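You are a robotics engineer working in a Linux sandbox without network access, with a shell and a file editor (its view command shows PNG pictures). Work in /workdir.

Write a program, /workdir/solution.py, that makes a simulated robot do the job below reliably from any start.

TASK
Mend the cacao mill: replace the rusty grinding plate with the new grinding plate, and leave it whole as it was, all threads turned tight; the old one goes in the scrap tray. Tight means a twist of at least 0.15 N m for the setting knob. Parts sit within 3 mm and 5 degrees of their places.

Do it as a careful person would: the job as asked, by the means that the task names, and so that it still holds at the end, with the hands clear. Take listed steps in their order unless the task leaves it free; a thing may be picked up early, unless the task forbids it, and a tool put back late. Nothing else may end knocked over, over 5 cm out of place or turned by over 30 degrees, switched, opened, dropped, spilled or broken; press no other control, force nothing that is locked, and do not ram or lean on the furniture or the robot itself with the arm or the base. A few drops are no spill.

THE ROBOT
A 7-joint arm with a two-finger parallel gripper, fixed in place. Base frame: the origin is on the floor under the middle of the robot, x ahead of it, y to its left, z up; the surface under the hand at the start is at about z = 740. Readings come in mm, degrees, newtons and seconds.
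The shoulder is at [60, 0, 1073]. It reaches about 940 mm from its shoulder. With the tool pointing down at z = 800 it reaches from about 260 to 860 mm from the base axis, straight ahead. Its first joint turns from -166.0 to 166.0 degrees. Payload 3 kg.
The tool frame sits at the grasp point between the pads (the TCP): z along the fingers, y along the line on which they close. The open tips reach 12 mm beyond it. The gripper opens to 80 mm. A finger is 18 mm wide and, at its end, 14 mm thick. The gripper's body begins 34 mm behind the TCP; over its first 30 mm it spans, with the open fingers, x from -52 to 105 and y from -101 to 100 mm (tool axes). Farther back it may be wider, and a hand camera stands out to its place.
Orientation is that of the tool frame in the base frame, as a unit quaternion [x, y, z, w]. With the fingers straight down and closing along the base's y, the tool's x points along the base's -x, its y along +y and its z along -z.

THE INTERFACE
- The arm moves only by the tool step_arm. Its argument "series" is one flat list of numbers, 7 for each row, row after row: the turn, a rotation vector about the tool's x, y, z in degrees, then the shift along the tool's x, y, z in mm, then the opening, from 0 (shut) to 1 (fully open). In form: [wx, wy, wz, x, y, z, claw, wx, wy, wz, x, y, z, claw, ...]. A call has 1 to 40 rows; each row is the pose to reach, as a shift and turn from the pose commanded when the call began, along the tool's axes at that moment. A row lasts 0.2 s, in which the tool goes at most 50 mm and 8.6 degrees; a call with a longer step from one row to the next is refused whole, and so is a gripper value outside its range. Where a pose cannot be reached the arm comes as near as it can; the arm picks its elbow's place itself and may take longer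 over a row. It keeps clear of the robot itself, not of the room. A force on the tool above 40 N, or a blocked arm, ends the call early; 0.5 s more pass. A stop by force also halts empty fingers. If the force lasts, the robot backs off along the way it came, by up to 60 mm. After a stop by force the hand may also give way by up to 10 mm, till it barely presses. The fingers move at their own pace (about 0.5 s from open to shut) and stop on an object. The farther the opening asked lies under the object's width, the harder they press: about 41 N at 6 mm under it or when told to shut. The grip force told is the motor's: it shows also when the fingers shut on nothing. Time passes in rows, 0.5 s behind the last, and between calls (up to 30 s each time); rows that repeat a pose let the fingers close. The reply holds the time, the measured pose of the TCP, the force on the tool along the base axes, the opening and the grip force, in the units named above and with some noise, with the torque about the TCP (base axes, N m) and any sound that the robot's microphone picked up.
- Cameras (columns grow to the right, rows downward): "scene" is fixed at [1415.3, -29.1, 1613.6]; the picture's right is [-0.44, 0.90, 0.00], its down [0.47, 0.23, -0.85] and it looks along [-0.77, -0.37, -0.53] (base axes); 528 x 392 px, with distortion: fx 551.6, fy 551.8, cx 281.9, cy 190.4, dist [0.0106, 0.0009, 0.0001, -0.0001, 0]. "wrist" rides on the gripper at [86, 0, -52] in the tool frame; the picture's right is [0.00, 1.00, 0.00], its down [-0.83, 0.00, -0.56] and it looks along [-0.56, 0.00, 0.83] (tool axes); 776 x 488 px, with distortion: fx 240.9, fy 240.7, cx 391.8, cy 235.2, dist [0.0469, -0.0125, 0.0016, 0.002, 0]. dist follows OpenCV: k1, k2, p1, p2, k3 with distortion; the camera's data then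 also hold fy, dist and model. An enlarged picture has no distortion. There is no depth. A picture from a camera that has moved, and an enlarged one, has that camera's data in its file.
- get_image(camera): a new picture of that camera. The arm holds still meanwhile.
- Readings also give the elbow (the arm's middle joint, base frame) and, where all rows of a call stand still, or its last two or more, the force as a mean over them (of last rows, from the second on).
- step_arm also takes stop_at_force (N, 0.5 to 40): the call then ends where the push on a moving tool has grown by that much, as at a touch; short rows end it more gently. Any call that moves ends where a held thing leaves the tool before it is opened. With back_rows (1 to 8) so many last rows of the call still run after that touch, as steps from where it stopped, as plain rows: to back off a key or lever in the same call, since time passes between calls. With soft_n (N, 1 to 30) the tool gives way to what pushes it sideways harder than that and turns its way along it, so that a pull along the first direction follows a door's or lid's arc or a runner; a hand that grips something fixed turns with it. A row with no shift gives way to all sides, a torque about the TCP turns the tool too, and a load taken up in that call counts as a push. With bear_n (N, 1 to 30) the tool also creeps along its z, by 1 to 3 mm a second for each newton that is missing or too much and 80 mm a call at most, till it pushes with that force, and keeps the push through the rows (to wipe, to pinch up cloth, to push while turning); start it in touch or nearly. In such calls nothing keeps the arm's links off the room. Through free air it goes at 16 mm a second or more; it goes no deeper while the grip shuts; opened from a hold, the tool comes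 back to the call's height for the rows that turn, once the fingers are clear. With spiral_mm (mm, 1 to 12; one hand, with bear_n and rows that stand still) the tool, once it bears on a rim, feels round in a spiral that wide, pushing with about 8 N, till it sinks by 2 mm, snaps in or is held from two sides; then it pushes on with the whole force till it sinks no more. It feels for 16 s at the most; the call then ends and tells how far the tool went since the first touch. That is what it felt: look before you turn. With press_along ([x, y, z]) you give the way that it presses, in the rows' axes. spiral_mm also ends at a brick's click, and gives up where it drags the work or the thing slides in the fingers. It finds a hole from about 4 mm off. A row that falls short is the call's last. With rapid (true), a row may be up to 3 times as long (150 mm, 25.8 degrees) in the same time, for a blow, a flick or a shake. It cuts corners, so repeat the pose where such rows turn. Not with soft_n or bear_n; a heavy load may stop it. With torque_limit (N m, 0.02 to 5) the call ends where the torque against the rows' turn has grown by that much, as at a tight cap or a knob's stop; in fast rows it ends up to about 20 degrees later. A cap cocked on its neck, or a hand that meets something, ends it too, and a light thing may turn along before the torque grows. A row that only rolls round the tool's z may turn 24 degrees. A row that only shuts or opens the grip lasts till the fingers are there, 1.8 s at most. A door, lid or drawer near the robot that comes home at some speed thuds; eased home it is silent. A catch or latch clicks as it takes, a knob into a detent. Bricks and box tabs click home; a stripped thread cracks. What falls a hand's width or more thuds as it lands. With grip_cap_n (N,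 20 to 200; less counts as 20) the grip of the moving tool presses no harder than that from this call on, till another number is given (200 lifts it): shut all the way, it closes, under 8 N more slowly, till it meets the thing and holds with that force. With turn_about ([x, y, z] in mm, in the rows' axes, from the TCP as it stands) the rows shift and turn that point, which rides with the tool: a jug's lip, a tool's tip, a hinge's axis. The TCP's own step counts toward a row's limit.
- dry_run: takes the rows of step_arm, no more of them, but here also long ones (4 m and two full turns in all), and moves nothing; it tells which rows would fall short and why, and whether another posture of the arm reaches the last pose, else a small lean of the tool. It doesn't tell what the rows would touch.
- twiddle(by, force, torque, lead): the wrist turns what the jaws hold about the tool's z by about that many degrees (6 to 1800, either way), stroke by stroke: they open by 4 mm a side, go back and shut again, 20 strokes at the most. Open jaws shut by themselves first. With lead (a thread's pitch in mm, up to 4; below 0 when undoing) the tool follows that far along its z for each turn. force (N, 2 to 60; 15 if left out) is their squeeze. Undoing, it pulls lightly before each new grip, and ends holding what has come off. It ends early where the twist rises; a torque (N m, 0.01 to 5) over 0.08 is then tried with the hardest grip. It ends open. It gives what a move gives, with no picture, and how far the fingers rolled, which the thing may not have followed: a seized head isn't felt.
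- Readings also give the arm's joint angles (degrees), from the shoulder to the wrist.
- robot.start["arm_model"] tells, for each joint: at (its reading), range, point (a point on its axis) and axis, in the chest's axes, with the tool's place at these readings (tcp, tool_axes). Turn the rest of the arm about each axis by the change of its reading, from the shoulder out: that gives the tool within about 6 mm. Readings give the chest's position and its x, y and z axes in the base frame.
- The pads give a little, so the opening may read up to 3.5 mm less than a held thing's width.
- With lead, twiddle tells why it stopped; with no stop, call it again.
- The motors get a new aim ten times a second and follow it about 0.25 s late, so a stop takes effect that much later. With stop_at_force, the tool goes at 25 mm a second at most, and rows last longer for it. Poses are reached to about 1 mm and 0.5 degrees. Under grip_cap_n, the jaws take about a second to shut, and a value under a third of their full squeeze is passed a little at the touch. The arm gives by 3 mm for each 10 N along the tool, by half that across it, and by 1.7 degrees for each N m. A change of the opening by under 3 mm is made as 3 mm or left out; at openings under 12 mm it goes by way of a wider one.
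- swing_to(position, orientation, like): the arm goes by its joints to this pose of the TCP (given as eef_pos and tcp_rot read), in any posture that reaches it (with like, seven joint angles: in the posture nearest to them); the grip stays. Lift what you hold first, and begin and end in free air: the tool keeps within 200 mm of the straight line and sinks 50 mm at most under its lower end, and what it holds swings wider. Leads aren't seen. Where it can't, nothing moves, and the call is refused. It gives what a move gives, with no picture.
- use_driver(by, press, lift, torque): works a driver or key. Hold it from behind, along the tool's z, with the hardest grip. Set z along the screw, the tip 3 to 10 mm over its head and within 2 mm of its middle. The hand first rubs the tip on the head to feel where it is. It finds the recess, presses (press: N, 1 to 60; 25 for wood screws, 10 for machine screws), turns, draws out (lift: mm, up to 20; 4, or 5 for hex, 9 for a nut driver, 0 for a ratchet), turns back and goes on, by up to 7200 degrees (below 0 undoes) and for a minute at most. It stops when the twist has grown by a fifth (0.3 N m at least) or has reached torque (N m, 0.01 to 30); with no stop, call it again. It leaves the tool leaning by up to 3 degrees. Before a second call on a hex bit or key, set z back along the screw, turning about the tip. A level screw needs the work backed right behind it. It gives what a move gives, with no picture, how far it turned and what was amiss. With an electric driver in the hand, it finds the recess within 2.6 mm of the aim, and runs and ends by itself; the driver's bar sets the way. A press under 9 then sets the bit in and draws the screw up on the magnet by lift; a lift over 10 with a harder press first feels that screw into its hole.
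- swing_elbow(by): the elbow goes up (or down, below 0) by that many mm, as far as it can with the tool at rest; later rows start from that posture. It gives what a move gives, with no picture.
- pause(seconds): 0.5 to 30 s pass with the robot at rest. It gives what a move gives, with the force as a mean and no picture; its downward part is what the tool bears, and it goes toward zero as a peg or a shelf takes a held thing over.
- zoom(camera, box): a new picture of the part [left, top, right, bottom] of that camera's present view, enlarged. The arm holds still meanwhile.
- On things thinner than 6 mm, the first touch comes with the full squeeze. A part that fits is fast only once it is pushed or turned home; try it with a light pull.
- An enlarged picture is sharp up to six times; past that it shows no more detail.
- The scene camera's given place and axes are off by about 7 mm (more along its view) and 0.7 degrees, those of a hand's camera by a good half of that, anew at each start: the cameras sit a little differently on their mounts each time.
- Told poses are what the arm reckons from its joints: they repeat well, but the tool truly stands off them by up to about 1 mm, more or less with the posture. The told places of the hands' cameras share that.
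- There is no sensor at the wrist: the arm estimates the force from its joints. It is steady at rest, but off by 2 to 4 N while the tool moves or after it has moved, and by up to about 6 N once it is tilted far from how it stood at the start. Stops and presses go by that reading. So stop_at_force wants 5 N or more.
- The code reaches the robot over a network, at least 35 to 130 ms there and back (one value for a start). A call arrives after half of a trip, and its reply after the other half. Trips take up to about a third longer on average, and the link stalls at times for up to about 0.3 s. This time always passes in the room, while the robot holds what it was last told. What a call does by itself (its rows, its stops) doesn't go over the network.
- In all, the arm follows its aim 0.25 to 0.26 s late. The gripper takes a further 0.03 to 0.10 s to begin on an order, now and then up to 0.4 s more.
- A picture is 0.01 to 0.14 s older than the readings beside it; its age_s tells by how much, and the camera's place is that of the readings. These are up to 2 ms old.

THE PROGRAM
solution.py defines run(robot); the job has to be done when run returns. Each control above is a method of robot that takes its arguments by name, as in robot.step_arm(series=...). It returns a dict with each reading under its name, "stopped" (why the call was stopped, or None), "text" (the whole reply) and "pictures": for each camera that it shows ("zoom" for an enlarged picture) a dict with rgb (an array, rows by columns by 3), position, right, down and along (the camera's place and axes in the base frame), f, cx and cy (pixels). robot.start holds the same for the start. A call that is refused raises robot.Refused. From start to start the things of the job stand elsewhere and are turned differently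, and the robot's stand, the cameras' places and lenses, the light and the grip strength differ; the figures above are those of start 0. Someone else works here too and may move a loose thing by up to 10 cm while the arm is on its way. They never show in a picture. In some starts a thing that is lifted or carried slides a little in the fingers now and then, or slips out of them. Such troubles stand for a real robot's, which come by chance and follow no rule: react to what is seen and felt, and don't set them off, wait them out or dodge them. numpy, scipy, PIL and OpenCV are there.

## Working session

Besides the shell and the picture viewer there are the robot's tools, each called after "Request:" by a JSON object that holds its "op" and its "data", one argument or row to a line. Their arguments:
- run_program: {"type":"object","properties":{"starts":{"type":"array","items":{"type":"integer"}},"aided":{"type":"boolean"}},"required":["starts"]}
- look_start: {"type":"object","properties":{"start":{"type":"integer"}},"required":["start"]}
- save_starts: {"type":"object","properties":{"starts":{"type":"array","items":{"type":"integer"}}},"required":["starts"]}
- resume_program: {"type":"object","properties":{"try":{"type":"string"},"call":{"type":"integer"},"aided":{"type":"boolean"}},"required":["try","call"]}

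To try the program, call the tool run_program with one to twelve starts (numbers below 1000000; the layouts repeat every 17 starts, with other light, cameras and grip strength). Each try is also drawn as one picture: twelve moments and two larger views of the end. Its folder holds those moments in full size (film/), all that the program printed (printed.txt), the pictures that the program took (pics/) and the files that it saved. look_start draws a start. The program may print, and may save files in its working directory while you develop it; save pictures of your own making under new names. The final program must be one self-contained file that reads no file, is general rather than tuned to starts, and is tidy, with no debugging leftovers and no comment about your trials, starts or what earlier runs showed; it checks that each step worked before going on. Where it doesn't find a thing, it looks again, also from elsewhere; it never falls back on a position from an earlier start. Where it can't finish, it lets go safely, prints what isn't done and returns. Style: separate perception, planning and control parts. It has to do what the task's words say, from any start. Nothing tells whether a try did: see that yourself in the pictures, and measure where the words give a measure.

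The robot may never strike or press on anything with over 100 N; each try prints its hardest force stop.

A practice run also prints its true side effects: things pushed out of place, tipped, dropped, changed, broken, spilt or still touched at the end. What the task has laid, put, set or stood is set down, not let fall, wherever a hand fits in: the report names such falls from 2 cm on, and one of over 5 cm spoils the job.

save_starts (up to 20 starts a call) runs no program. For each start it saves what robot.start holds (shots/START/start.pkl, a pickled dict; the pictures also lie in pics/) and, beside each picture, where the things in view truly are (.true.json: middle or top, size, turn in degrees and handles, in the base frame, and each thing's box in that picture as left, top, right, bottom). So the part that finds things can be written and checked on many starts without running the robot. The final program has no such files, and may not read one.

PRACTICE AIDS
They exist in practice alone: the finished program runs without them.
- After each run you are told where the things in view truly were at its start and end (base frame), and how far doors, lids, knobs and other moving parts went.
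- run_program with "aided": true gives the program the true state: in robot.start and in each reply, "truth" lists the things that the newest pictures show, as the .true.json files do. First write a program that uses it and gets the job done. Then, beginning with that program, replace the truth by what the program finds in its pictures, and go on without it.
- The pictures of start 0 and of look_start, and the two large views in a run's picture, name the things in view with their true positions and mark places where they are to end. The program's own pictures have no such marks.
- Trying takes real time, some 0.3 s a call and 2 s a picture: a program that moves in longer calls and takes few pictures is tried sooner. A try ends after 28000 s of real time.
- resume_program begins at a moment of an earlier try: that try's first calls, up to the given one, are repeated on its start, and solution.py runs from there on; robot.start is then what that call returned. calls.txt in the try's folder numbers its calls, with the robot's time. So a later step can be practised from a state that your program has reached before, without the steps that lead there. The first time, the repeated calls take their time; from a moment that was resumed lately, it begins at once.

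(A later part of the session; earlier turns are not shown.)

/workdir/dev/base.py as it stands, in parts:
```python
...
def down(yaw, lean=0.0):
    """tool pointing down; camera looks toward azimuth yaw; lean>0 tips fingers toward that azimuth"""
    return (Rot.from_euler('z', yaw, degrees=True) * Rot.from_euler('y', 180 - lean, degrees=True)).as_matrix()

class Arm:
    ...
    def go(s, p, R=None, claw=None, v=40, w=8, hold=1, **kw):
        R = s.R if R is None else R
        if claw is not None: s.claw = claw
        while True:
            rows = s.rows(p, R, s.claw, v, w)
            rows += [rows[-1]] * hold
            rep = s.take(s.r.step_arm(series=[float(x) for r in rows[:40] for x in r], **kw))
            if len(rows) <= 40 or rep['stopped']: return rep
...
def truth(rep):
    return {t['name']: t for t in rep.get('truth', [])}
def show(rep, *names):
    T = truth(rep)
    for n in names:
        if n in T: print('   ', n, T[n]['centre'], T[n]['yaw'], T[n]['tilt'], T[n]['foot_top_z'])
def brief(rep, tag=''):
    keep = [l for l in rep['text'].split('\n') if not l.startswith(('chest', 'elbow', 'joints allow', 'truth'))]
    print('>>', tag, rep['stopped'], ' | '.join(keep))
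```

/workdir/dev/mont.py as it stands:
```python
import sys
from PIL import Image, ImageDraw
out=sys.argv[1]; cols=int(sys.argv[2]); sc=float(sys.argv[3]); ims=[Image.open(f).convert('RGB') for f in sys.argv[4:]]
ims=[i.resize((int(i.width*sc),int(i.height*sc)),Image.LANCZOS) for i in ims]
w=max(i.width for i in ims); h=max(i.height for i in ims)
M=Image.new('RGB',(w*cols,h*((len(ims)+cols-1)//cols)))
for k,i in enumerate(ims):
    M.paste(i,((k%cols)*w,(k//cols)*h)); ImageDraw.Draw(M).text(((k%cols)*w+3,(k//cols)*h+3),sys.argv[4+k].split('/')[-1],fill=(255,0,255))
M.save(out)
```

```bash
cd /workdir; cat runs/004_start0/printed.txt; cat runs/004_start0/calls.txt; ls runs/004_start0/pics
```

```text
>>  None t: 3.1 | eef_pos: [605.3, -467.1, 979.3] | tcp_rot: [0.706, 0.708, -0.003, 0.0] | ft_force: [0.1, 0.0, -1.0] | wrist_torque: [0.11, 0.04, 0.02] | opening: 48.0 | finger_force: 0.2 | joint angles: [-42.8, 35.2, 3.0, 81.3, -2.2, 63.6, 50.6]
>>  None t: 4.1 | eef_pos: [604.5, -467.6, 980.2] | tcp_rot: [0.71, 0.705, 0.002, 0.002] | ft_force: [-0.2, 0.0, -1.0] | wrist_torque: [0.14, 0.04, -0.04] | opening: 48.0 | finger_force: 0.0 | joint angles: [-43.0, 35.0, 3.0, 81.6, -1.7, 63.3, 50.6]
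>>  None t: 5.0 | eef_pos: [604.6, -467.7, 980.1] | tcp_rot: [0.706, 0.708, 0.004, -0.003] | ft_force: [-0.6, 0.7, -0.9] | wrist_torque: [-0.06, -0.07, -0.01] | opening: 48.0 | finger_force: 0.0 | joint angles: [-43.2, 35.3, 3.2, 80.9, -1.6, 64.1, 50.0]
>>  None t: 6.0 | eef_pos: [605.1, -466.1, 980.4] | tcp_rot: [0.707, 0.708, -0.003, 0.0] | ft_force: [0.6, 0.9, 0.5] | wrist_torque: [-0.07, 0.07, -0.11] | opening: 48.0 | finger_force: 0.1 | joint angles: [-42.7, 35.0, 2.9, 81.5, -2.2, 63.6, 50.5]
>>  None t: 7.7 | eef_pos: [604.8, -467.0, 913.9] | tcp_rot: [0.706, 0.708, -0.002, 0.0] | ft_force: [0.9, -0.5, -1.0] | wrist_torque: [0.08, 0.11, -0.01] | opening: 48.0 | finger_force: 0.1 | joint angles: [-42.3, 39.4, 2.3, 84.2, -2.0, 56.4, 50.4]
>>  None t: 8.7 | eef_pos: [605.8, -466.9, 914.0] | tcp_rot: [0.71, 0.705, 0.002, 0.002] | ft_force: [0.2, -0.6, -1.2] | wrist_torque: [0.12, 0.02, 0.03] | opening: 48.0 | finger_force: 0.1 | joint angles: [-42.5, 39.4, 2.4, 84.4, -1.6, 56.1, 50.6]
>> tw None t: 68.7 | eef_pos: [605.3, -467.3, 917.5] | tcp_rot: [-0.7, 0.714, 0.006, -0.002] | ft_force: [0.2, -0.7, -1.4] | mean force: [0.08, -0.64, -1.48] | wrist_torque: [0.18, -0.03, -0.01] | opening: 44.5 | finger_force: 0.0 | joint angles: [-53.6, 41.0, 17.1, 82.9, -13.2, 58.9, -122.5] | fingers rolled: -720.0 | strokes: 6
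    setting knob [605.0, -467.0, 907.0] -180.0 0 [895.0, 919.0]
    mill crank [565.0, -466.0, 897.0] -180.0 5 [869.0, 924.0]
    mill runner [605.0, -467.0, 851.0] -180.0 0 [814.0, 889.0]
    copper hopper [605.0, -467.0, 850.0] -180.0 0 [830.0, 870.0]
>> tw None t: 128.9 | eef_pos: [605.4, -467.5, 919.7] | tcp_rot: [-0.702, 0.712, 0.006, -0.01] | ft_force: [-0.1, -0.1, -1.4] | mean force: [-0.16, -0.07, -1.37] | wrist_torque: [0.17, 0.09, -0.12] | opening: 44.5 | finger_force: 0.1 | joint angles: [-48.5, 40.1, 10.5, 82.8, -9.1, 58.8, -124.7] | fingers rolled: -720.0 | strokes: 5
    setting knob [605.0, -467.0, 910.0] -179.0 0 [898.0, 922.0]
    mill crank [565.0, -466.0, 897.0] -180.0 5 [869.0, 924.0]
    mill runner [605.0, -467.0, 851.0] -180.0 0 [814.0, 889.0]
    copper hopper [605.0, -467.0, 850.0] -180.0 0 [830.0, 870.0]
>> tw it has come off its thread and is still held t: 188.8 | eef_pos: [605.8, -466.3, 927.9] | tcp_rot: [0.708, -0.706, -0.007, 0.014] | ft_force: [1.0, 0.0, -2.1] | wrist_torque: [0.05, 0.12, -0.14] | opening: 28.5 | finger_force: 24.7 | joint angles: [-46.9, 39.3, 8.7, 82.5, -8.2, 59.7, -125.9] | fingers rolled: -720.0 | strokes: 5 | stopped: it has come off its thread and is still held
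    setting knob [606.0, -466.0, 918.0] -177.0 1 [906.0, 930.0]
    mill crank [565.0, -466.0, 897.0] -180.0 5 [869.0, 924.0]
    mill runner [605.0, -467.0, 851.0] -180.0 0 [814.0, 889.0]
    copper hopper [605.0, -467.0, 850.0] -180.0 0 [830.0, 870.0]
1 3.1 s step_arm
2 4.1 s step_arm
3 5.0 s step_arm
4 6.0 s step_arm
5 7.7 s step_arm
6 8.7 s step_arm
7 8.7 s get_image
8 68.7 s twiddle
9 68.8 s get_image
10 128.9 s twiddle
11 129.0 s get_image
12 188.8 s twiddle
13 188.9 s get_image
000_scene.json
000_scene.png
000_wrist.json
000_wrist.png
008_wrist.json
008_wrist.png
011_wrist.json
011_wrist.png
014_wrist.json
014_wrist.png
017_wrist.json
017_wrist.png
```

```bash
cd /workdir; cat >> dev/base.py <<'EOF'
def proj(c, P):
    d = np.array(P) - c['position']
    return np.array([c['cx'] + c['f'] * d @ c['right'] / (d @ c['along']), c['cy'] + c['f'] * d @ c['down'] / (d @ c['along'])])
def zoomat(robot, a, P, half, cam='wrist', sc=None):
    if cam == 'wrist':
        c = dict(position=a.p + a.R @ [86, 0, -52], right=a.R[:, 1], down=a.R @ [-0.8273, 0, -0.5618], along=a.R @ [-0.5618, 0, 0.8273], f=240.9, cx=391.8, cy=235.2); asp = 488 / 776
    else:
        c = sc; asp = 392 / 528
    u = proj(c, P)
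    return robot.zoom(camera=cam, box=[int(u[0] - half), int(u[1] - half * asp), int(u[0] + half), int(u[1] + half * asp)])
import json
SC0 = {"position": np.array([1415.3, -29.1, 1613.6]), "right": [-0.4351, 0.9004, 0.0], "down": [0.4749, 0.2295, -0.8496], "along": [-0.765, -0.3696, -0.5275], "f": 551.6, "cx": 281.9, "cy": 190.4}
ALL = ('setting knob', 'mill crank', 'mill runner', 'copper hopper', 'rusty grinding plate', 'grinding plate')
EOF
cat dev/base.py > solution.py; cat >> solution.py <<'EOF'

def run(robot):
    a = Arm(robot); a.claw = 0.0
    m = np.array([605, -467, 0.])
    Z = lambda z: m + [0, 0, z]
    brief(a.go(Z(960), v=15))
    show(robot.get_image(camera='wrist'), *ALL)
    zoomat(robot, a, Z(890), 45, 'scene', SC0)
    brief(a.go([500, -400, 960], down(0)))
    brief(a.go([500, -400, 790], down(0)))
    brief(a.go([500, -400, 765], down(0), v=3, stop_at_force=6))
    brief(a.go(a.p, claw=0.7, hold=3))
    show(robot.get_image(camera='wrist'), *ALL)
    brief(a.go([500, -400, 970], down(0)))
    brief(a.go(Z(930) + [0, 40, 0], down(-90, 10), claw=1))
    show(zoomat(robot, a, Z(885), 120), *ALL)
    brief(a.go(Z(930) + [0, 80, 0], down(-90, 10), claw=1))
    brief(a.go(Z(875) + [0, 80, 0], down(-90, 50), claw=1))
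    show(zoomat(robot, a, Z(885), 120), *ALL)
    brief(a.go(Z(960) + [0, 80, 0], down(-90, 10), claw=1))
    brief(a.go(Z(960), down(0), claw=0.6))
    show(zoomat(robot, a, Z(885), 160), *ALL)
    brief(a.go(Z(890), down(0), v=15))
    show(robot.get_image(camera='wrist'), *ALL)
    brief(a.go(a.p, claw=0, hold=4))
    show(robot.get_image(camera='wrist'), *ALL)
    brief(a.go(Z(950), down(0), v=8))
    show(robot.get_image(camera='wrist'), *ALL)
    zoomat(robot, a, Z(910), 45, 'scene', SC0)
EOF
```

```text
(no output)
```

Request:
{"op": "resume_program", "data": {
  "try": "004_start0",
  "call": 13,
  "aided": true
}}

```text
start 0: the program ran to its end; ended at 218 s after 24 calls; force stops 1, the hardest at 42 N; side effects: km crank is still touched; picture: runs/005_start0/film.png
truly, at the start (base frame, mm): grinding plate middle [469.0, -557.0, 760.0], turned -30.0 degrees; mill runner middle [605.0, -467.0, 851.0], turned -180.0 degrees; copper hopper middle [605.0, -467.0, 850.0], turned -180.0 degrees; mill crank middle [565.0, -467.0, 898.0], turned -180.0 degrees; setting knob middle [605.0, -467.0, 905.0], turned -180.0 degrees; rusty grinding plate middle [605.0, -467.0, 806.0], turned -180.0 degrees; scrap top [325.0, -427.0, 756.0], turned -180.0 degrees; scrap tray middle [325.0, -427.0, 762.0], turned -180.0 degrees; folded teal t-shirt middle [32.0, -413.0, 771.0], turned -179.0 degrees; folded white t-shirt middle [35.0, -411.0, 750.0], turned 179.0 degrees
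truly, at the end (base frame, mm): grinding plate middle [469.0, -557.0, 760.0], turned -30.0 degrees; mill runner middle [606.0, -467.0, 851.0], turned 179.0 degrees; copper hopper middle [606.0, -467.0, 850.0], turned -179.0 degrees; mill crank middle [566.0, -466.0, 958.0], turned 180.0 degrees; setting knob middle [525.0, -351.0, 764.0], turned -172.0 degrees; rusty grinding plate middle [605.0, -467.0, 806.0], turned -178.0 degrees; scrap top [325.0, -427.0, 756.0], turned -180.0 degrees; cacao mill stand middle [605.0, -467.0, 830.0], turned -180.0 degrees; cacao mill work board middle [605.0, -427.0, 746.0], turned -180.0 degrees; scrap tray middle [325.0, -427.0, 762.0], turned -180.0 degrees; leaflet middle [555.0, -835.0, 873.0], turned 180.0 degrees
1, the hardest at 42 N
    setting knob [525.0, -351.0, 764.0] -172.0 180 [752.0, 776.0]
    mill crank [565.0, -469.0, 897.0] -176.0 5 [869.0, 925.0]
    mill runner [606.0, -467.0, 851.0] -176.0 0 [814.0, 889.0]
    copper hopper [606.0, -467.0, 850.0] -177.0 0 [830.0, 870.0]
    rusty grinding plate [605.0, -467.0, 806.0] -178.0 0 [798.0, 814.0]
    grinding plate [469.0, -557.0, 760.0] -30.0 0 [752.0, 768.0]
>>  None t: 213.4 | eef_pos: [605.1, -467.3, 889.9] | tcp_rot: [0.001, 1.0, 0.0, 0.001] | ft_force: [-0.1, 0.5, -1.1] | wrist_torque: [-0.03, 0.06, -0.05] | opening: 48.0 | finger_force: 0.0 | joint angles: [-37.7, 41.4, -3.8, 84.7, 3.2, 53.9, -42.2] | stops so far: 1, the hardest at 42 N
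    setting knob [525.0, -351.0, 764.0] -172.0 180 [752.0, 776.0]
    mill crank [565.0, -469.0, 897.0] -176.0 5 [869.0, 925.0]
    mill runner [606.0, -467.0, 851.0] -176.0 0 [814.0, 889.0]
    copper hopper [606.0, -467.0, 850.0] -177.0 0 [830.0, 870.0]
    rusty grinding plate [605.0, -467.0, 806.0] -178.0 0 [798.0, 814.0]
    grinding plate [469.0, -557.0, 760.0] -30.0 0 [752.0, 768.0]
>>  None t: 215.2 | eef_pos: [605.1, -467.2, 890.0] | tcp_rot: [0.002, 1.0, 0.0, 0.002] | ft_force: [-0.2, 0.1, -1.7] | mean force: [-0.06, 0.1, -1.69] | wrist_torque: [-0.03, 0.04, -0.09] | opening: 29.4 | finger_force: 41.0 | joint angles: [-37.7, 41.3, -3.8, 84.8, 3.2, 53.9, -42.2] | stops so far: 1, the hardest at 42 N
    setting knob [525.0, -351.0, 764.0] -172.0 180 [752.0, 776.0]
    mill crank [565.0, -466.0, 897.0] 179.0 4 [870.0, 924.0]
    mill runner [606.0, -467.0, 851.0] 179.0 0 [814.0, 889.0]
    copper hopper [606.0, -467.0, 850.0] -179.0 0 [830.0, 870.0]
    rusty grinding plate [605.0, -467.0, 806.0] -178.0 0 [798.0, 814.0]
    grinding plate [469.0, -557.0, 760.0] -30.0 0 [752.0, 768.0]
>>  None t: 217.7 | eef_pos: [605.5, -466.6, 950.2] | tcp_rot: [-0.003, 1.0, 0.002, -0.004] | ft_force: [0.7, -0.4, -2.1] | wrist_torque: [0.1, -0.06, -0.16] | opening: 29.4 | finger_force: 40.3 | joint angles: [-37.5, 37.2, -4.0, 82.4, 2.7, 61.0, -42.4] | stops so far: 1, the hardest at 42 N
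    setting knob [525.0, -351.0, 764.0] -172.0 180 [752.0, 776.0]
    mill crank [566.0, -466.0, 958.0] 180.0 4 [931.0, 985.0]
    mill runner [606.0, -467.0, 851.0] 179.0 0 [814.0, 889.0]
    copper hopper [606.0, -467.0, 850.0] -179.0 0 [830.0, 870.0]
    rusty grinding plate [605.0, -467.0, 806.0] -178.0 0 [798.0, 814.0]
    grinding plate [469.0, -557.0, 760.0] -30.0 0 [752.0, 768.0]
```

```bash
cd /workdir; d=$(ls -d runs/* | tail -1); cut -c1-250 $d/printed.txt; tail -3 $d/calls.txt; python3 dev/mont.py /tmp/a.png 3 0.75 $(ls $d/pics/*.png | tail -12)
```

```text
>>  None t: 190.3 | eef_pos: [604.9, -467.4, 960.3] | tcp_rot: [0.708, -0.706, -0.007, 0.014] | ft_force: [0.9, -1.0, -0.7] | wrist_torque: [0.03, 0.2, -0.06] | opening: 28.2 | finger_force: 40.1 | joint angles: [-47.0, 37.2, 8.9, 81.1, -7.8, 63.2, -
    setting knob [605.0, -467.0, 950.0] -177.0 1 [938.0, 963.0]
    mill crank [565.0, -466.0, 897.0] -180.0 5 [869.0, 924.0]
    mill runner [605.0, -467.0, 851.0] -180.0 0 [814.0, 889.0]
    copper hopper [605.0, -467.0, 850.0] -180.0 0 [830.0, 870.0]
    rusty grinding plate [605.0, -467.0, 806.0] -180.0 0 [798.0, 814.0]
    grinding plate [469.0, -557.0, 760.0] -30.0 0 [752.0, 768.0]
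>>  None t: 193.6 | eef_pos: [500.3, -400.3, 959.8] | tcp_rot: [0.001, 1.0, 0.0, 0.0] | ft_force: [0.8, -0.6, -1.3] | wrist_torque: [0.22, 0.15, -0.12] | opening: 28.2 | finger_force: 40.1 | joint angles: [-38.1, 15.3, -4.4, 115.6, 1.5, 49.1, -43.2]
>>  stopped in row 5: the force on the tool passed its limit at 42 N (the readings are from after the stop); the commanded pose is now the measured one t: 195.4 | eef_pos: [502.6, -407.1, 871.4] | tcp_rot: [0.013, 0.999, -0.037, 0.022] | ft_force: [-
>>  stopped in row 4: the force on the tool changed by as much as was asked; the commanded pose now lies on the row's line, as far along as the tool got t: 196.8 | eef_pos: [502.9, -407.9, 871.3] | tcp_rot: [0.014, 0.998, -0.047, 0.026] | ft_force: [
>>  None t: 199.2 | eef_pos: [503.5, -408.2, 872.4] | tcp_rot: [0.013, 0.998, -0.053, 0.028] | ft_force: [-0.3, -0.8, 0.7] | mean force: [0.01, -0.76, 0.43] | wrist_torque: [-0.08, 0.12, 0.05] | opening: 56.0 | finger_force: 0.1 | joint angles: [-36.
    setting knob [525.0, -351.0, 764.0] -172.0 180 [752.0, 776.0]
    mill crank [564.0, -468.0, 897.0] -176.0 8 [866.0, 927.0]
    mill runner [605.0, -467.0, 852.0] -176.0 1 [814.0, 890.0]
    copper hopper [605.0, -467.0, 850.0] -176.0 1 [830.0, 871.0]
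    rusty grinding plate [605.0, -467.0, 806.0] -178.0 0 [798.0, 814.0]
    grinding plate [469.0, -557.0, 760.0] -30.0 0 [752.0, 768.0]
>>  None t: 200.6 | eef_pos: [499.4, -401.4, 967.5] | tcp_rot: [0.0, 1.0, 0.011, -0.002] | ft_force: [-0.6, 0.9, -1.8] | wrist_torque: [0.0, -0.1, -0.11] | opening: 56.0 | finger_force: 0.0 | joint angles: [-37.7, 15.2, -5.1, 114.4, 2.7, 51.6, -44.4]
>>  None t: 203.7 | eef_pos: [605.6, -427.1, 930.0] | tcp_rot: [0.705, 0.704, -0.062, 0.059] | ft_force: [-1.7, 0.1, -0.7] | wrist_torque: [0.05, -0.11, 0.0] | opening: 80.0 | finger_force: 0.1 | joint angles: [-19.0, 32.7, -20.3, 97.5, 3.7, 46.0, 51
    setting knob [525.0, -351.0, 764.0] -172.0 180 [752.0, 776.0]
    mill crank [565.0, -469.0, 897.0] -176.0 5 [869.0, 925.0]
    mill runner [606.0, -467.0, 851.0] -176.0 0 [814.0, 889.0]
    copper hopper [606.0, -467.0, 850.0] -177.0 0 [830.0, 870.0]
    rusty grinding plate [605.0, -467.0, 806.0] -178.0 0 [798.0, 814.0]
    grinding plate [469.0, -557.0, 760.0] -30.0 0 [752.0, 768.0]
>>  None t: 204.9 | eef_pos: [604.5, -387.3, 930.1] | tcp_rot: [0.704, 0.704, -0.063, 0.064] | ft_force: [0.5, -0.9, -1.0] | wrist_torque: [0.04, 0.04, -0.17] | opening: 80.0 | finger_force: 0.1 | joint angles: [-14.9, 28.5, -21.0, 104.4, 1.9, 42.9, 
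>>  None t: 206.7 | eef_pos: [605.2, -386.7, 875.0] | tcp_rot: [0.641, 0.642, -0.297, 0.297] | ft_force: [1.0, -1.3, 0.9] | wrist_torque: [0.09, 0.15, -0.05] | opening: 80.0 | finger_force: 0.0 | joint angles: [20.2, 49.6, -55.5, 114.6, -30.2, 16.3, 
    setting knob [525.0, -351.0, 764.0] -172.0 180 [752.0, 776.0]
    mill crank [565.0, -469.0, 897.0] -176.0 5 [869.0, 925.0]
    mill runner [606.0, -467.0, 851.0] -176.0 0 [814.0, 889.0]
    copper hopper [606.0, -467.0, 850.0] -177.0 0 [830.0, 870.0]
    rusty grinding plate [605.0, -467.0, 806.0] -178.0 0 [798.0, 814.0]
    grinding plate [469.0, -557.0, 760.0] -30.0 0 [752.0, 768.0]
>>  None t: 208.5 | eef_pos: [605.1, -386.8, 959.6] | tcp_rot: [0.704, 0.704, -0.063, 0.062] | ft_force: [0.1, 0.1, 0.4] | wrist_torque: [0.21, -0.01, -0.2] | opening: 80.0 | finger_force: 0.1 | joint angles: [-13.7, 26.3, -22.4, 103.2, 1.7, 46.7, 55
>>  None t: 211.7 | eef_pos: [604.5, -467.1, 959.5] | tcp_rot: [0.0, 1.0, 0.0, 0.001] | ft_force: [-0.5, -1.2, -1.7] | wrist_torque: [0.15, -0.03, -0.04] | opening: 48.0 | finger_force: 0.0 | joint angles: [-37.6, 36.2, -3.9, 82.7, 2.8, 61.2, -42.1] 
    setting knob [525.0, -351.0, 764.0] -172.0 180 [752.0, 776.0]
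    mill crank [565.0, -469.0, 897.0] -176.0 5 [869.0, 925.0]
    mill runner [606.0, -467.0, 851.0] -176.0 0 [814.0, 889.0]
    copper hopper [606.0, -467.0, 850.0] -177.0 0 [830.0, 870.0]
    rusty grinding plate [605.0, -467.0, 806.0] -178.0 0 [798.0, 814.0]
    grinding plate [469.0, -557.0, 760.0] -30.0 0 [752.0, 768.0]
>>  None t: 213.4 | eef_pos: [605.1, -467.3, 889.9] | tcp_rot: [0.001, 1.0, 0.0, 0.001] | ft_force: [-0.1, 0.5, -1.1] | wrist_torque: [-0.03, 0.06, -0.05] | opening: 48.0 | finger_force: 0.0 | joint angles: [-37.7, 41.4, -3.8, 84.7, 3.2, 53.9, -42.2]
    setting knob [525.0, -351.0, 764.0] -172.0 180 [752.0, 776.0]
    mill crank [565.0, -469.0, 897.0] -176.0 5 [869.0, 925.0]
    mill runner [606.0, -467.0, 851.0] -176.0 0 [814.0, 889.0]
    copper hopper [606.0, -467.0, 850.0] -177.0 0 [830.0, 870.0]
    rusty grinding plate [605.0, -467.0, 806.0] -178.0 0 [798.0, 814.0]
    grinding plate [469.0, -557.0, 760.0] -30.0 0 [752.0, 768.0]
>>  None t: 215.2 | eef_pos: [605.1, -467.2, 890.0] | tcp_rot: [0.002, 1.0, 0.0, 0.002] | ft_force: [-0.2, 0.1, -1.7] | mean force: [-0.06, 0.1, -1.69] | wrist_torque: [-0.03, 0.04, -0.09] | opening: 29.4 | finger_force: 41.0 | joint angles: [-37.7, 
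    setting knob [525.0, -351.0, 764.0] -172.0 180 [752.0, 776.0]
    mill crank [565.0, -466.0, 897.0] 179.0 4 [870.0, 924.0]
    mill runner [606.0, -467.0, 851.0] 179.0 0 [814.0, 889.0]
    copper hopper [606.0, -467.0, 850.0] -179.0 0 [830.0, 870.0]
    rusty grinding plate [605.0, -467.0, 806.0] -178.0 0 [798.0, 814.0]
    grinding plate [469.0, -557.0, 760.0] -30.0 0 [752.0, 768.0]
>>  None t: 217.7 | eef_pos: [605.5, -466.6, 950.2] | tcp_rot: [-0.003, 1.0, 0.002, -0.004] | ft_force: [0.7, -0.4, -2.1] | wrist_torque: [0.1, -0.06, -0.16] | opening: 29.4 | finger_force: 40.3 | joint angles: [-37.5, 37.2, -4.0, 82.4, 2.7, 61.0, -4
    setting knob [525.0, -351.0, 764.0] -172.0 180 [752.0, 776.0]
    mill crank [566.0, -466.0, 958.0] 180.0 4 [931.0, 985.0]
    mill runner [606.0, -467.0, 851.0] 179.0 0 [814.0, 889.0]
    copper hopper [606.0, -467.0, 850.0] -179.0 0 [830.0, 870.0]
    rusty grinding plate [605.0, -467.0, 806.0] -178.0 0 [798.0, 814.0]
    grinding plate [469.0, -557.0, 760.0] -30.0 0 [752.0, 768.0]
35 217.7 s step_arm
36 217.7 s get_image
37 217.8 s zoom
```

View /tmp/a.png

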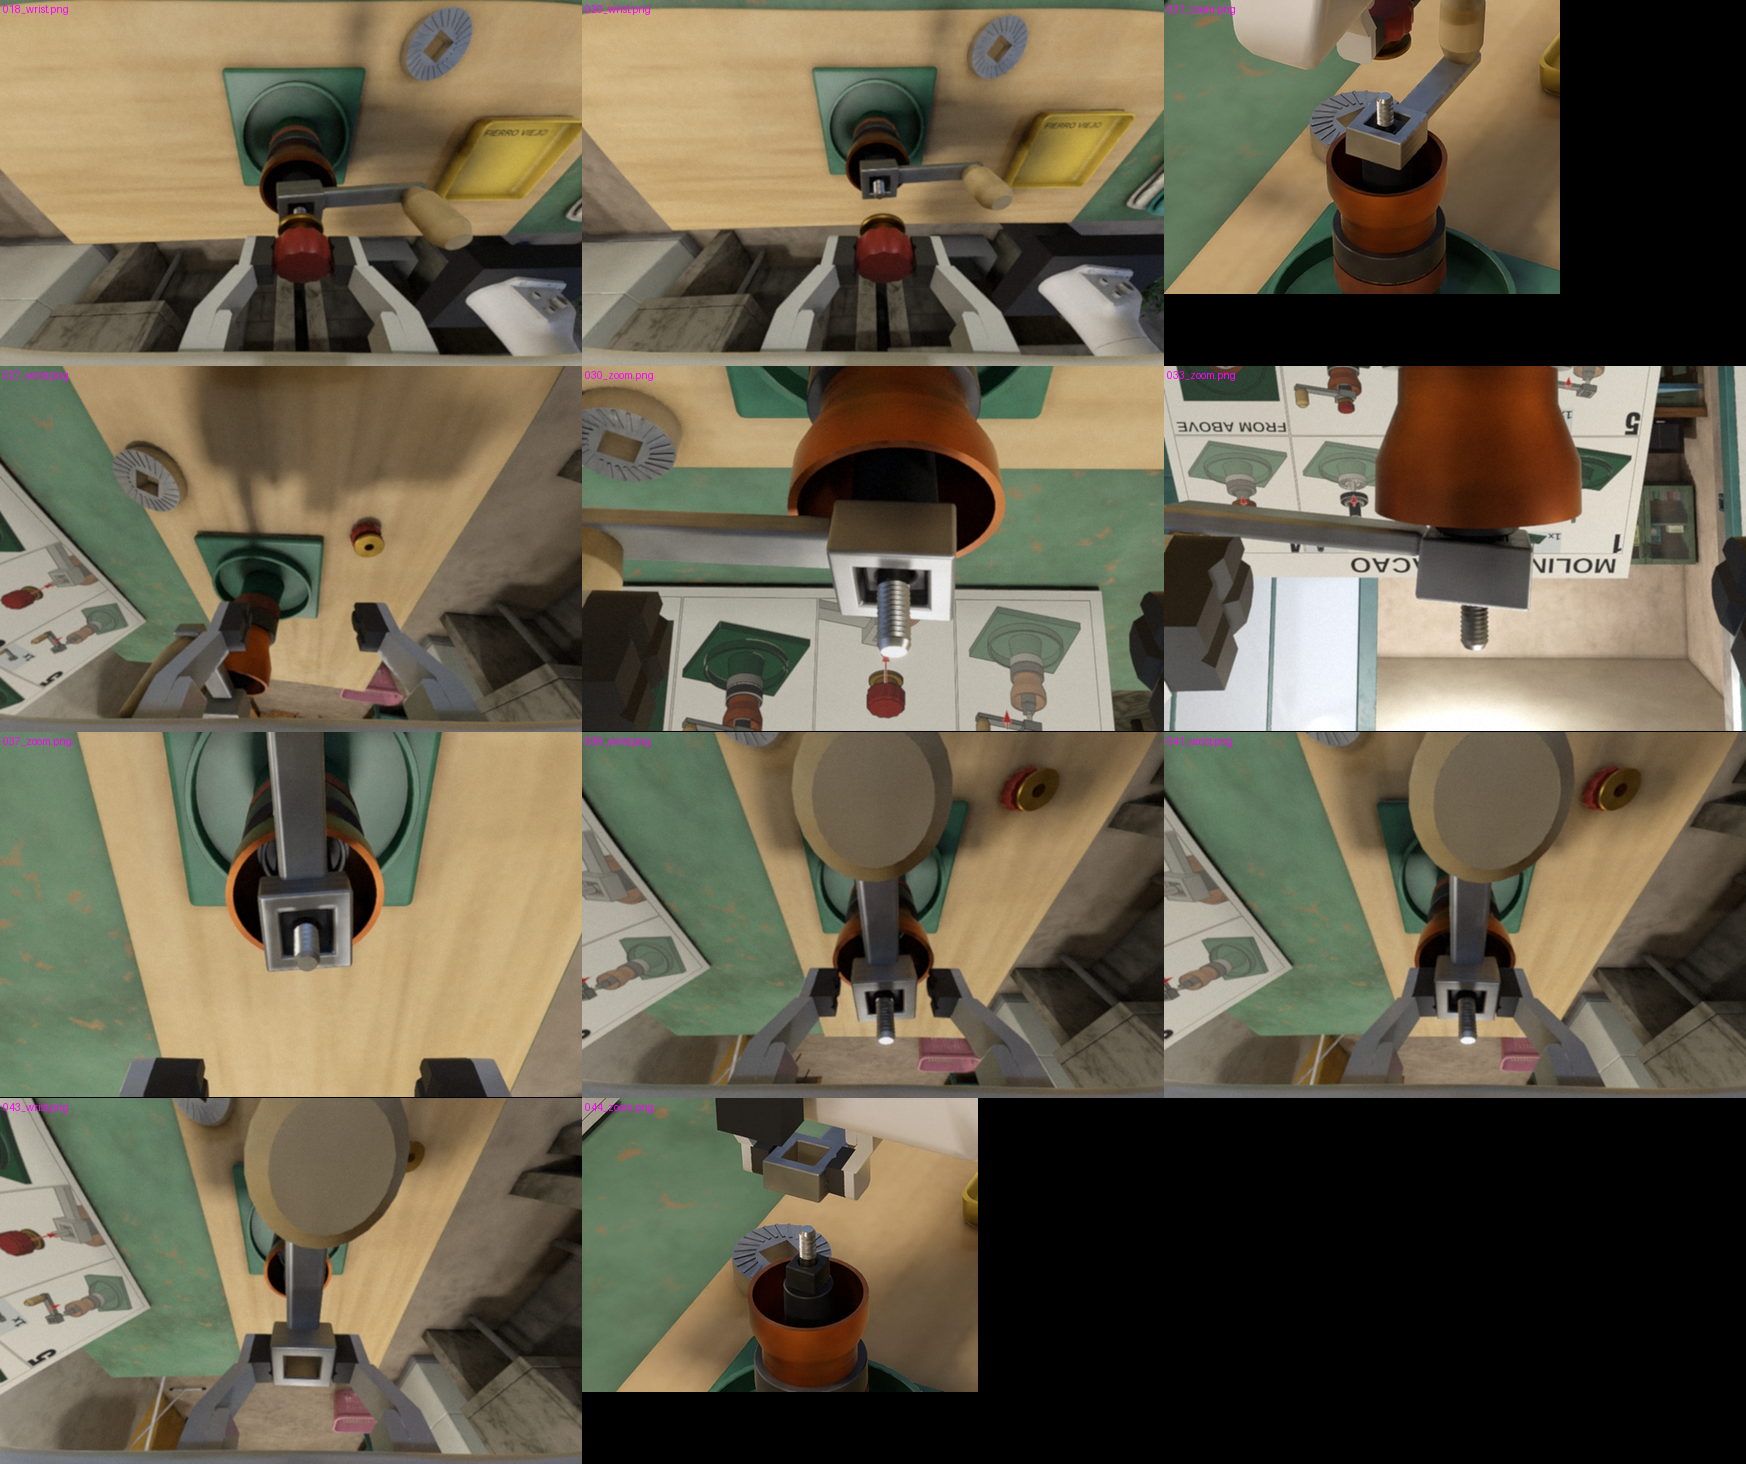

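```bash
cd /workdir; cat >> dev/base.py <<'EOF'
def brief(rep, tag=''):
    print('>>', tag, rep['t'], rep['eef_pos'], 'F', rep['ft_force'], 'T', rep['wrist_torque'], 'o', rep['opening'], rep['finger_force'], (rep['stopped'] or '')[:70], rep.get('sound', ''))
def show(rep, *names):
    T = truth(rep)
    print('    ', '; '.join('%s %s y%d t%d' % (n.replace('grinding ', '').replace('mill ', ''), [int(x) for x in T[n]['centre']], T[n]['yaw'], T[n]['tilt']) for n in names if n in T))
EOF
cat dev/base.py > solution.py; cat >> solution.py <<'EOF'

def run(robot):
    a = Arm(robot); a.claw = 0.0
    m = np.array([605, -467, 0.])
    Z = lambda z: m + [0, 0, z]
    print([t for t in robot.get_image(camera='scene')['truth'] if t['name'].startswith('cacao')])
    brief(a.go([770, -330, 960], down(0)))
    brief(a.go([770, -330, 785], down(0), v=25))
    brief(a.go([770, -330, 760], down(0), v=3, stop_at_force=6))
    show(robot.get_image(camera='wrist'), *ALL)
    brief(a.go(a.p, claw=0.6, hold=3))
    show(robot.get_image(camera='wrist'), *ALL)
    brief(a.go([770, -330, 960], down(0)))
    brief(a.go(Z(930), down(0), claw=0.5))
    show(zoomat(robot, a, Z(885), 120), *ALL)
    brief(a.go(Z(890), down(0), v=15))
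    brief(a.go(a.p, claw=0, hold=4))
    show(robot.get_image(camera='wrist'), *ALL)
    brief(a.go(Z(1000), down(0), v=8))
    show(robot.get_image(camera='wrist'), *ALL)
    zoomat(robot, a, Z(900), 70, 'scene', SC0)
    brief(a.go([450, -370, 1000], down(0)))
    brief(a.go([450, -370, 845], down(0), v=25))
    brief(a.go([450, -370, 820], down(0), v=3, stop_at_force=6))
    show(robot.get_image(camera='wrist'), *ALL)
    brief(a.go(a.p, claw=0.5, hold=3))
    brief(a.go([450, -370, 870], down(0), claw=1))
    show(zoomat(robot, a, [450, -370, 800], 120), *ALL)
    brief(a.go([450, -370, 970], down(0), claw=1))
    brief(a.go(Z(950), down(-20, 42)))
    show(zoomat(robot, a, Z(850), 120), *ALL)
EOF
```

```text
(no output)
```

Request:
{"op": "resume_program", "data": {
  "try": "005_start0",
  "call": 37,
  "aided": true
}}

```text
start 0: the program ran to its end; ended at 249 s after 26 calls; force stops 1, the hardest at 42 N; side effects: none; picture: runs/006_start0/film.png
truly, at the start (base frame, mm): grinding plate middle [469.0, -557.0, 760.0], turned -30.0 degrees; mill runner middle [605.0, -467.0, 851.0], turned -180.0 degrees; copper hopper middle [605.0, -467.0, 850.0], turned -180.0 degrees; mill crank middle [565.0, -467.0, 898.0], turned -180.0 degrees; setting knob middle [605.0, -467.0, 905.0], turned -180.0 degrees; rusty grinding plate middle [605.0, -467.0, 806.0], turned -180.0 degrees; scrap top [325.0, -427.0, 756.0], turned -180.0 degrees; scrap tray middle [325.0, -427.0, 762.0], turned -180.0 degrees; folded teal t-shirt middle [32.0, -413.0, 771.0], turned -179.0 degrees; folded white t-shirt middle [35.0, -411.0, 750.0], turned 179.0 degrees
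truly, at the end (base frame, mm): grinding plate middle [469.0, -557.0, 760.0], turned -30.0 degrees; mill runner middle [451.0, -369.0, 789.0], turned -180.0 degrees; copper hopper middle [451.0, -370.0, 788.0], turned -177.0 degrees; mill crank middle [731.0, -329.0, 775.0], turned 180.0 degrees; setting knob middle [525.0, -351.0, 764.0], turned -172.0 degrees; rusty grinding plate middle [605.0, -467.0, 806.0], turned -178.0 degrees; scrap top [325.0, -427.0, 756.0], turned -180.0 degrees; cacao mill stand middle [605.0, -467.0, 830.0], turned -180.0 degrees; cacao mill work board middle [605.0, -427.0, 746.0], turned -180.0 degrees; scrap tray middle [325.0, -427.0, 762.0], turned -180.0 degrees; leaflet middle [555.0, -835.0, 873.0], turned 180.0 degrees
plate [469, -557, 760] y-30 t0
>>  227.9 [770.6, -329.8, 960.4] F [1.2, 0.0, -2.2] T [0.11, 0.01, -0.23] o 47.7 0.0  
>>  229.8 [605.0, -467.4, 930.1] F [0.2, -1.7, -1.4] T [0.32, 0.09, -0.09] o 39.7 0.0  
     setting knob [525, -351, 764] y-172 t180; crank [731, -329, 775] y180 t0; runner [606, -467, 851] y179 t0; copper hopper [606, -467, 850] y-179 t0; rusty plate [605, -467, 806] y-178 t0; plate [469, -557, 760] y-30 t0
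>>  231.2 [605.0, -466.4, 889.5] F [0.3, -0.6, -1.2] T [0.06, 0.11, -0.09] o 39.7 0.0  
>>  233.0 [604.9, -466.7, 889.6] F [-0.1, -2.3, -0.4] T [0.07, 0.06, -0.06] o 15.7 41.6  
     setting knob [525, -351, 764] y-172 t180; crank [731, -329, 775] y180 t0; runner [606, -466, 851] y180 t0; copper hopper [606, -466, 850] y-178 t0; rusty plate [605, -467, 806] y-178 t0; plate [469, -557, 760] y-30 t0
>>  236.6 [605.5, -466.8, 999.8] F [-0.2, -1.1, -6.5] T [0.08, -0.08, -0.05] o 15.7 40.5  
     setting knob [525, -351, 764] y-172 t180; crank [731, -329, 775] y180 t0; runner [606, -466, 962] y180 t0; copper hopper [606, -467, 960] y-178 t0; rusty plate [605, -467, 806] y-178 t0; plate [469, -557, 760] y-30 t0
>>  238.4 [449.4, -369.7, 999.9] F [1.1, 0.1, -5.3] T [0.04, 0.1, -0.13] o 15.7 41.3  
>>  240.6 [450.5, -370.2, 844.5] F [0.0, 0.8, -5.5] T [0.01, 0.11, -0.11] o 15.7 41.1  
>>  242.8 [450.2, -370.0, 827.5] F [0.1, 0.6, -4.3] T [0.03, 0.13, -0.04] o 15.7 41.2 stopped in row 8: the force on the tool changed by as much as was aske 
     setting knob [525, -351, 764] y-172 t180; crank [731, -329, 775] y180 t0; runner [451, -369, 790] y180 t0; copper hopper [451, -370, 788] y-178 t0; rusty plate [605, -467, 806] y-178 t0; plate [469, -557, 760] y-30 t0
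>>  244.4 [450.2, -370.0, 827.5] F [0.2, 0.3, -1.9] T [0.08, 0.11, -0.03] o 39.7 0.1  
>>  245.5 [450.4, -370.6, 870.3] F [-0.2, -0.6, -0.7] T [0.04, 0.01, -0.07] o 79.7 0.2  
     setting knob [525, -351, 764] y-172 t180; crank [731, -329, 775] y180 t0; runner [451, -369, 789] y-180 t0; copper hopper [451, -370, 788] y-177 t0; rusty plate [605, -467, 806] y-178 t0; plate [469, -557, 760] y-30 t0
>>  246.9 [449.8, -369.3, 970.2] F [0.0, -0.2, -2.1] T [0.02, 0.1, -0.14] o 79.7 0.0  
>>  248.8 [605.5, -467.2, 949.7] F [-1.1, -0.7, -1.9] T [0.05, -0.02, -0.2] o 79.7 0.0  
     setting knob [525, -351, 764] y-172 t180; crank [731, -329, 775] y180 t0; runner [451, -369, 789] y-180 t0; copper hopper [451, -370, 788] y-177 t0; rusty plate [605, -467, 806] y-178 t0; plate [469, -557, 760] y-30 t0
```

```bash
cd /workdir; d=$(ls -d runs/* | tail -1); head -12 $d/printed.txt | cut -c1-450 ; tail -1 $d/calls.txt; python3 dev/mont.py /tmp/a.png 3 0.75 $(ls $d/pics/*.png | tail -9)
```

```text
[{'name': 'cacao mill stand', 'centre': [605.0, -467.0, 830.0], 'size': [150.0, 150.0, 156.0], 'yaw': -180.0, 'tilt': 0, 'foot_top_z': [752.0, 908.0]}, {'name': 'cacao mill work board', 'centre': [605.0, -427.0, 746.0], 'size': [800.0, 330.0, 12.0], 'yaw': -180.0, 'tilt': 0, 'foot_top_z': [740.0, 752.0]}]
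>>  219.8 [770.0, -330.6, 959.2] F [-1.4, -1.0, -2.9] T [0.18, -0.17, -0.11] o 29.4 40.8  
>>  221.9 [769.7, -328.7, 785.2] F [0.3, 0.3, -1.5] T [0.07, -0.01, -0.15] o 29.4 40.5  
>>  224.5 [770.1, -329.6, 765.0] F [0.0, -0.9, -0.9] T [0.12, 0.04, 0.05] o 29.4 40.3 stopped in row 10: the force on the tool changed by as much as was ask 
     setting knob [525, -351, 764] y-172 t180; crank [731, -329, 775] y180 t0; runner [606, -467, 851] y179 t0; copper hopper [606, -467, 850] y-179 t0; rusty plate [605, -467, 806] y-178 t0; plate [469, -557, 760] y-30 t0
>>  226.1 [770.0, -329.6, 764.9] F [0.5, -0.8, -1.6] T [0.16, 0.16, 0.08] o 47.7 0.1  
     setting knob [525, -351, 764] y-172 t180; crank [731, -329, 775] y180 t0; runner [606, -467, 851] y179 t0; copper hopper [606, -467, 850] y-179 t0; rusty plate [605, -467, 806] y-178 t0; plate [469, -557, 760] y-30 t0
>>  227.9 [770.6, -329.8, 960.4] F [1.2, 0.0, -2.2] T [0.11, 0.01, -0.23] o 47.7 0.0  
>>  229.8 [605.0, -467.4, 930.1] F [0.2, -1.7, -1.4] T [0.32, 0.09, -0.09] o 39.7 0.0  
     setting knob [525, -351, 764] y-172 t180; crank [731, -329, 775] y180 t0; runner [606, -467, 851] y179 t0; copper hopper [606, -467, 850] y-179 t0; rusty plate [605, -467, 806] y-178 t0; plate [469, -557, 760] y-30 t0
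>>  231.2 [605.0, -466.4, 889.5] F [0.3, -0.6, -1.2] T [0.06, 0.11, -0.09] o 39.7 0.0  
>>  233.0 [604.9, -466.7, 889.6] F [-0.1, -2.3, -0.4] T [0.07, 0.06, -0.06] o 15.7 41.6  
63 248.9 s zoom
```

View /tmp/a.png

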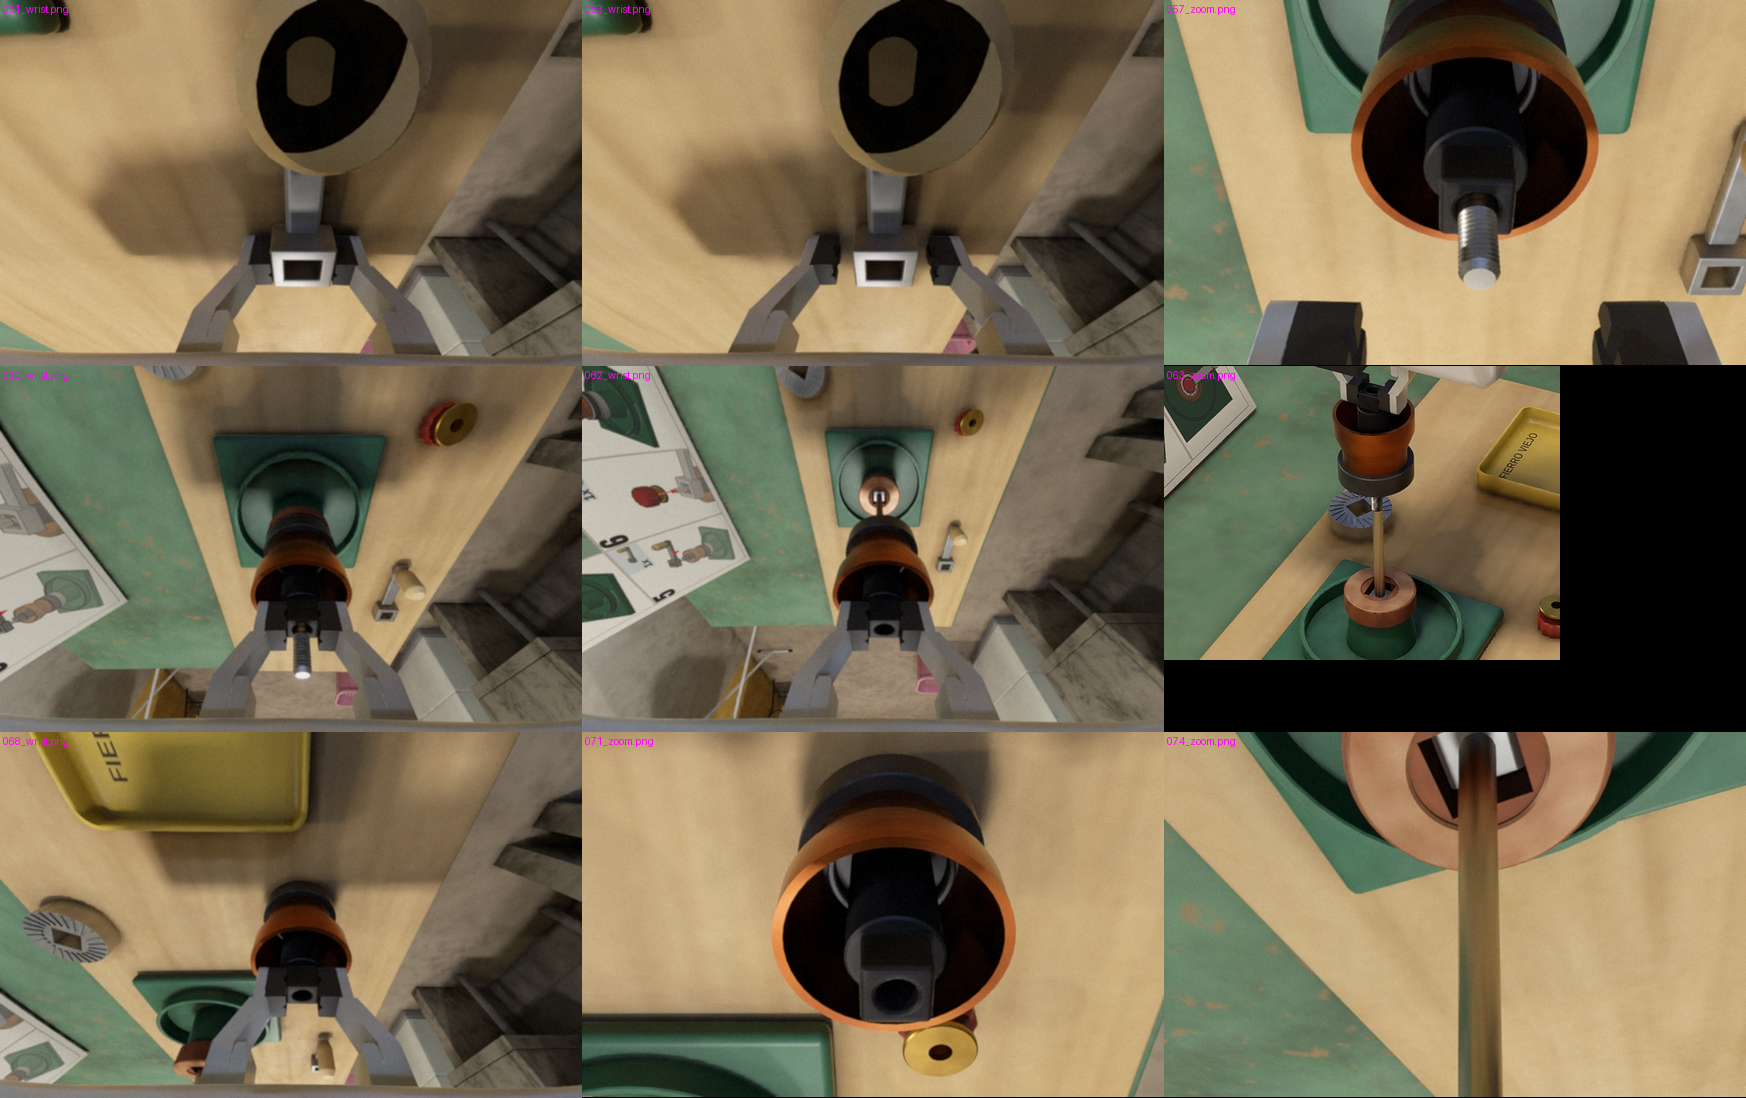

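```bash
cd /workdir; cat dev/base.py > solution.py; cat >> solution.py <<'EOF'

def run(robot):
    a = Arm(robot); a.claw = 1.0
    m = np.array([605, -467, 0.])
    Z = lambda z: m + [0, 0, z]
    psi = 90
    u = np.array([math.cos(math.radians(psi - 180)), math.sin(math.radians(psi - 180)), 0])
    brief(a.go(Z(980), down(0)))
    brief(a.go(Z(980), down(psi)))
    R = down(psi, -42)
    brief(a.go(Z(940), R)); print(a.rep['joint angles'], a.rep['elbow'])
    show(robot.get_image(camera='wrist'), 'rusty grinding plate')
    brief(a.go(Z(850), R, v=15))
    robot.get_image(camera='wrist')
    brief(a.go(Z(835), R, v=15))
    brief(a.go(Z(790), R, v=2, stop_at_force=5)); print(a.rep['joint angles'], a.rep['elbow'])
    robot.get_image(camera='wrist')
    zoomat(robot, a, Z(860), 60, 'scene', SC0)
    brief(a.go(Z(817), R, v=2))
    brief(a.go(Z(817) + 25 * u, R, v=1, stop_at_force=5))
    robot.get_image(camera='wrist')
    brief(a.go(Z(817), R, v=2))
    brief(a.go(Z(817) - 25 * u, R, v=1, stop_at_force=5))
    robot.get_image(camera='wrist')
    brief(a.go(Z(815), R, v=2))
    brief(a.go(a.p, claw=0, hold=4))
    show(robot.get_image(camera='wrist'), 'rusty grinding plate')
    brief(a.go(Z(850), R, v=3))
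    show(robot.get_image(camera='wrist'), 'rusty grinding plate')
    brief(a.go(Z(940), R, v=8))
    show(robot.get_image(camera='wrist'), 'rusty grinding plate')
EOF
```

```text
(no output)
```

Request:
{"op": "resume_program", "data": {
  "try": "006_start0",
  "call": 63,
  "aided": true
}}

```text
start 0: the program ran to its end; ended at 286 s after 23 calls; force stops 0; side effects: km worn is still touched; picture: runs/007_start0/film.png
truly, at the start (base frame, mm): grinding plate middle [469.0, -557.0, 760.0], turned -30.0 degrees; mill runner middle [605.0, -467.0, 851.0], turned -180.0 degrees; copper hopper middle [605.0, -467.0, 850.0], turned -180.0 degrees; mill crank middle [565.0, -467.0, 898.0], turned -180.0 degrees; setting knob middle [605.0, -467.0, 905.0], turned -180.0 degrees; rusty grinding plate middle [605.0, -467.0, 806.0], turned -180.0 degrees; scrap top [325.0, -427.0, 756.0], turned -180.0 degrees; scrap tray middle [325.0, -427.0, 762.0], turned -180.0 degrees; folded teal t-shirt middle [32.0, -413.0, 771.0], turned -179.0 degrees; folded white t-shirt middle [35.0, -411.0, 750.0], turned 179.0 degrees
truly, at the end (base frame, mm): grinding plate middle [469.0, -557.0, 760.0], turned -30.0 degrees; mill runner middle [451.0, -369.0, 789.0], turned -180.0 degrees; copper hopper middle [451.0, -370.0, 788.0], turned -177.0 degrees; mill crank middle [731.0, -329.0, 775.0], turned 180.0 degrees; setting knob middle [525.0, -351.0, 764.0], turned -172.0 degrees; rusty grinding plate middle [605.0, -467.0, 930.0], turned -178.0 degrees; scrap top [325.0, -427.0, 756.0], turned -180.0 degrees; cacao mill stand middle [605.0, -467.0, 830.0], turned -180.0 degrees; cacao mill work board middle [605.0, -427.0, 746.0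], turned -180.0 degrees; scrap tray middle [325.0, -427.0, 762.0], turned -180.0 degrees; leaflet middle [555.0, -835.0, 873.0], turned 180.0 degrees
>>  250.8 [605.6, -466.5, 979.5] F [0.1, -0.9, -1.4] T [0.18, 0.03, -0.14] o 79.7 0.0  
>>  254.0 [604.9, -466.9, 980.6] F [-0.3, 0.6, -1.0] T [0.02, -0.01, -0.09] o 79.7 0.0  
>>  255.9 [606.0, -466.5, 939.4] F [0.8, -2.3, 0.4] T [0.35, 0.16, -0.07] o 79.7 0.1  
[-18.0, 32.4, -21.8, 103.0, -48.7, 30.0, -84.8] [272.8, -102.1, 1299.0]
     rusty plate [605, -467, 806] y-178 t0
>>  257.9 [604.1, -467.3, 849.8] F [1.9, -0.2, 0.2] T [0.13, 0.11, -0.19] o 79.7 0.0  
>>  258.9 [605.1, -466.7, 835.5] F [-0.3, -2.2, -0.5] T [0.09, 0.0, -0.16] o 79.7 0.1  
>>  262.4 [604.6, -467.0, 810.0] F [1.1, -1.1, 0.9] T [0.28, 0.21, -0.21] o 79.7 0.0 stopped in row 15: the force on the tool changed by as much as was ask 
[-16.9, 48.0, -24.7, 98.3, -53.4, 21.9, -72.8] [323.0, -116.1, 1229.1]
>>  264.1 [605.2, -466.7, 817.1] F [1.2, -2.3, -0.7] T [0.09, 0.19, -0.13] o 79.7 0.1  
>>  266.8 [605.3, -474.6, 817.5] F [2.2, -0.5, -0.1] T [0.13, 0.25, -0.2] o 79.7 0.0 stopped in row 11: the force on the tool changed by as much as was ask 
>>  268.4 [605.1, -467.5, 817.1] F [1.2, -0.9, -0.3] T [0.08, 0.16, -0.26] o 79.7 0.0  
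>>  274.4 [605.0, -441.7, 816.2] F [2.2, -2.1, -0.2] T [0.2, 0.22, -0.17] o 79.7 0.0  
>>  277.8 [604.6, -467.2, 815.3] F [0.8, -1.1, 1.0] T [0.17, 0.2, -0.25] o 79.7 0.0  
>>  279.5 [604.9, -467.0, 815.3] F [0.1, -1.3, 0.8] T [0.26, 0.0, -0.17] o 55.4 41.1  
     rusty plate [605, -466, 806] y-178 t0
>>  282.7 [605.0, -467.3, 850.3] F [0.4, -2.6, -3.2] T [0.16, 0.2, -0.13] o 55.4 40.9  
     rusty plate [605, -467, 841] y-178 t0
>>  285.9 [604.6, -467.2, 939.4] F [1.6, -1.8, -3.1] T [0.1, 0.23, -0.14] o 55.4 41.7  
     rusty plate [605, -467, 930] y-178 t1
```

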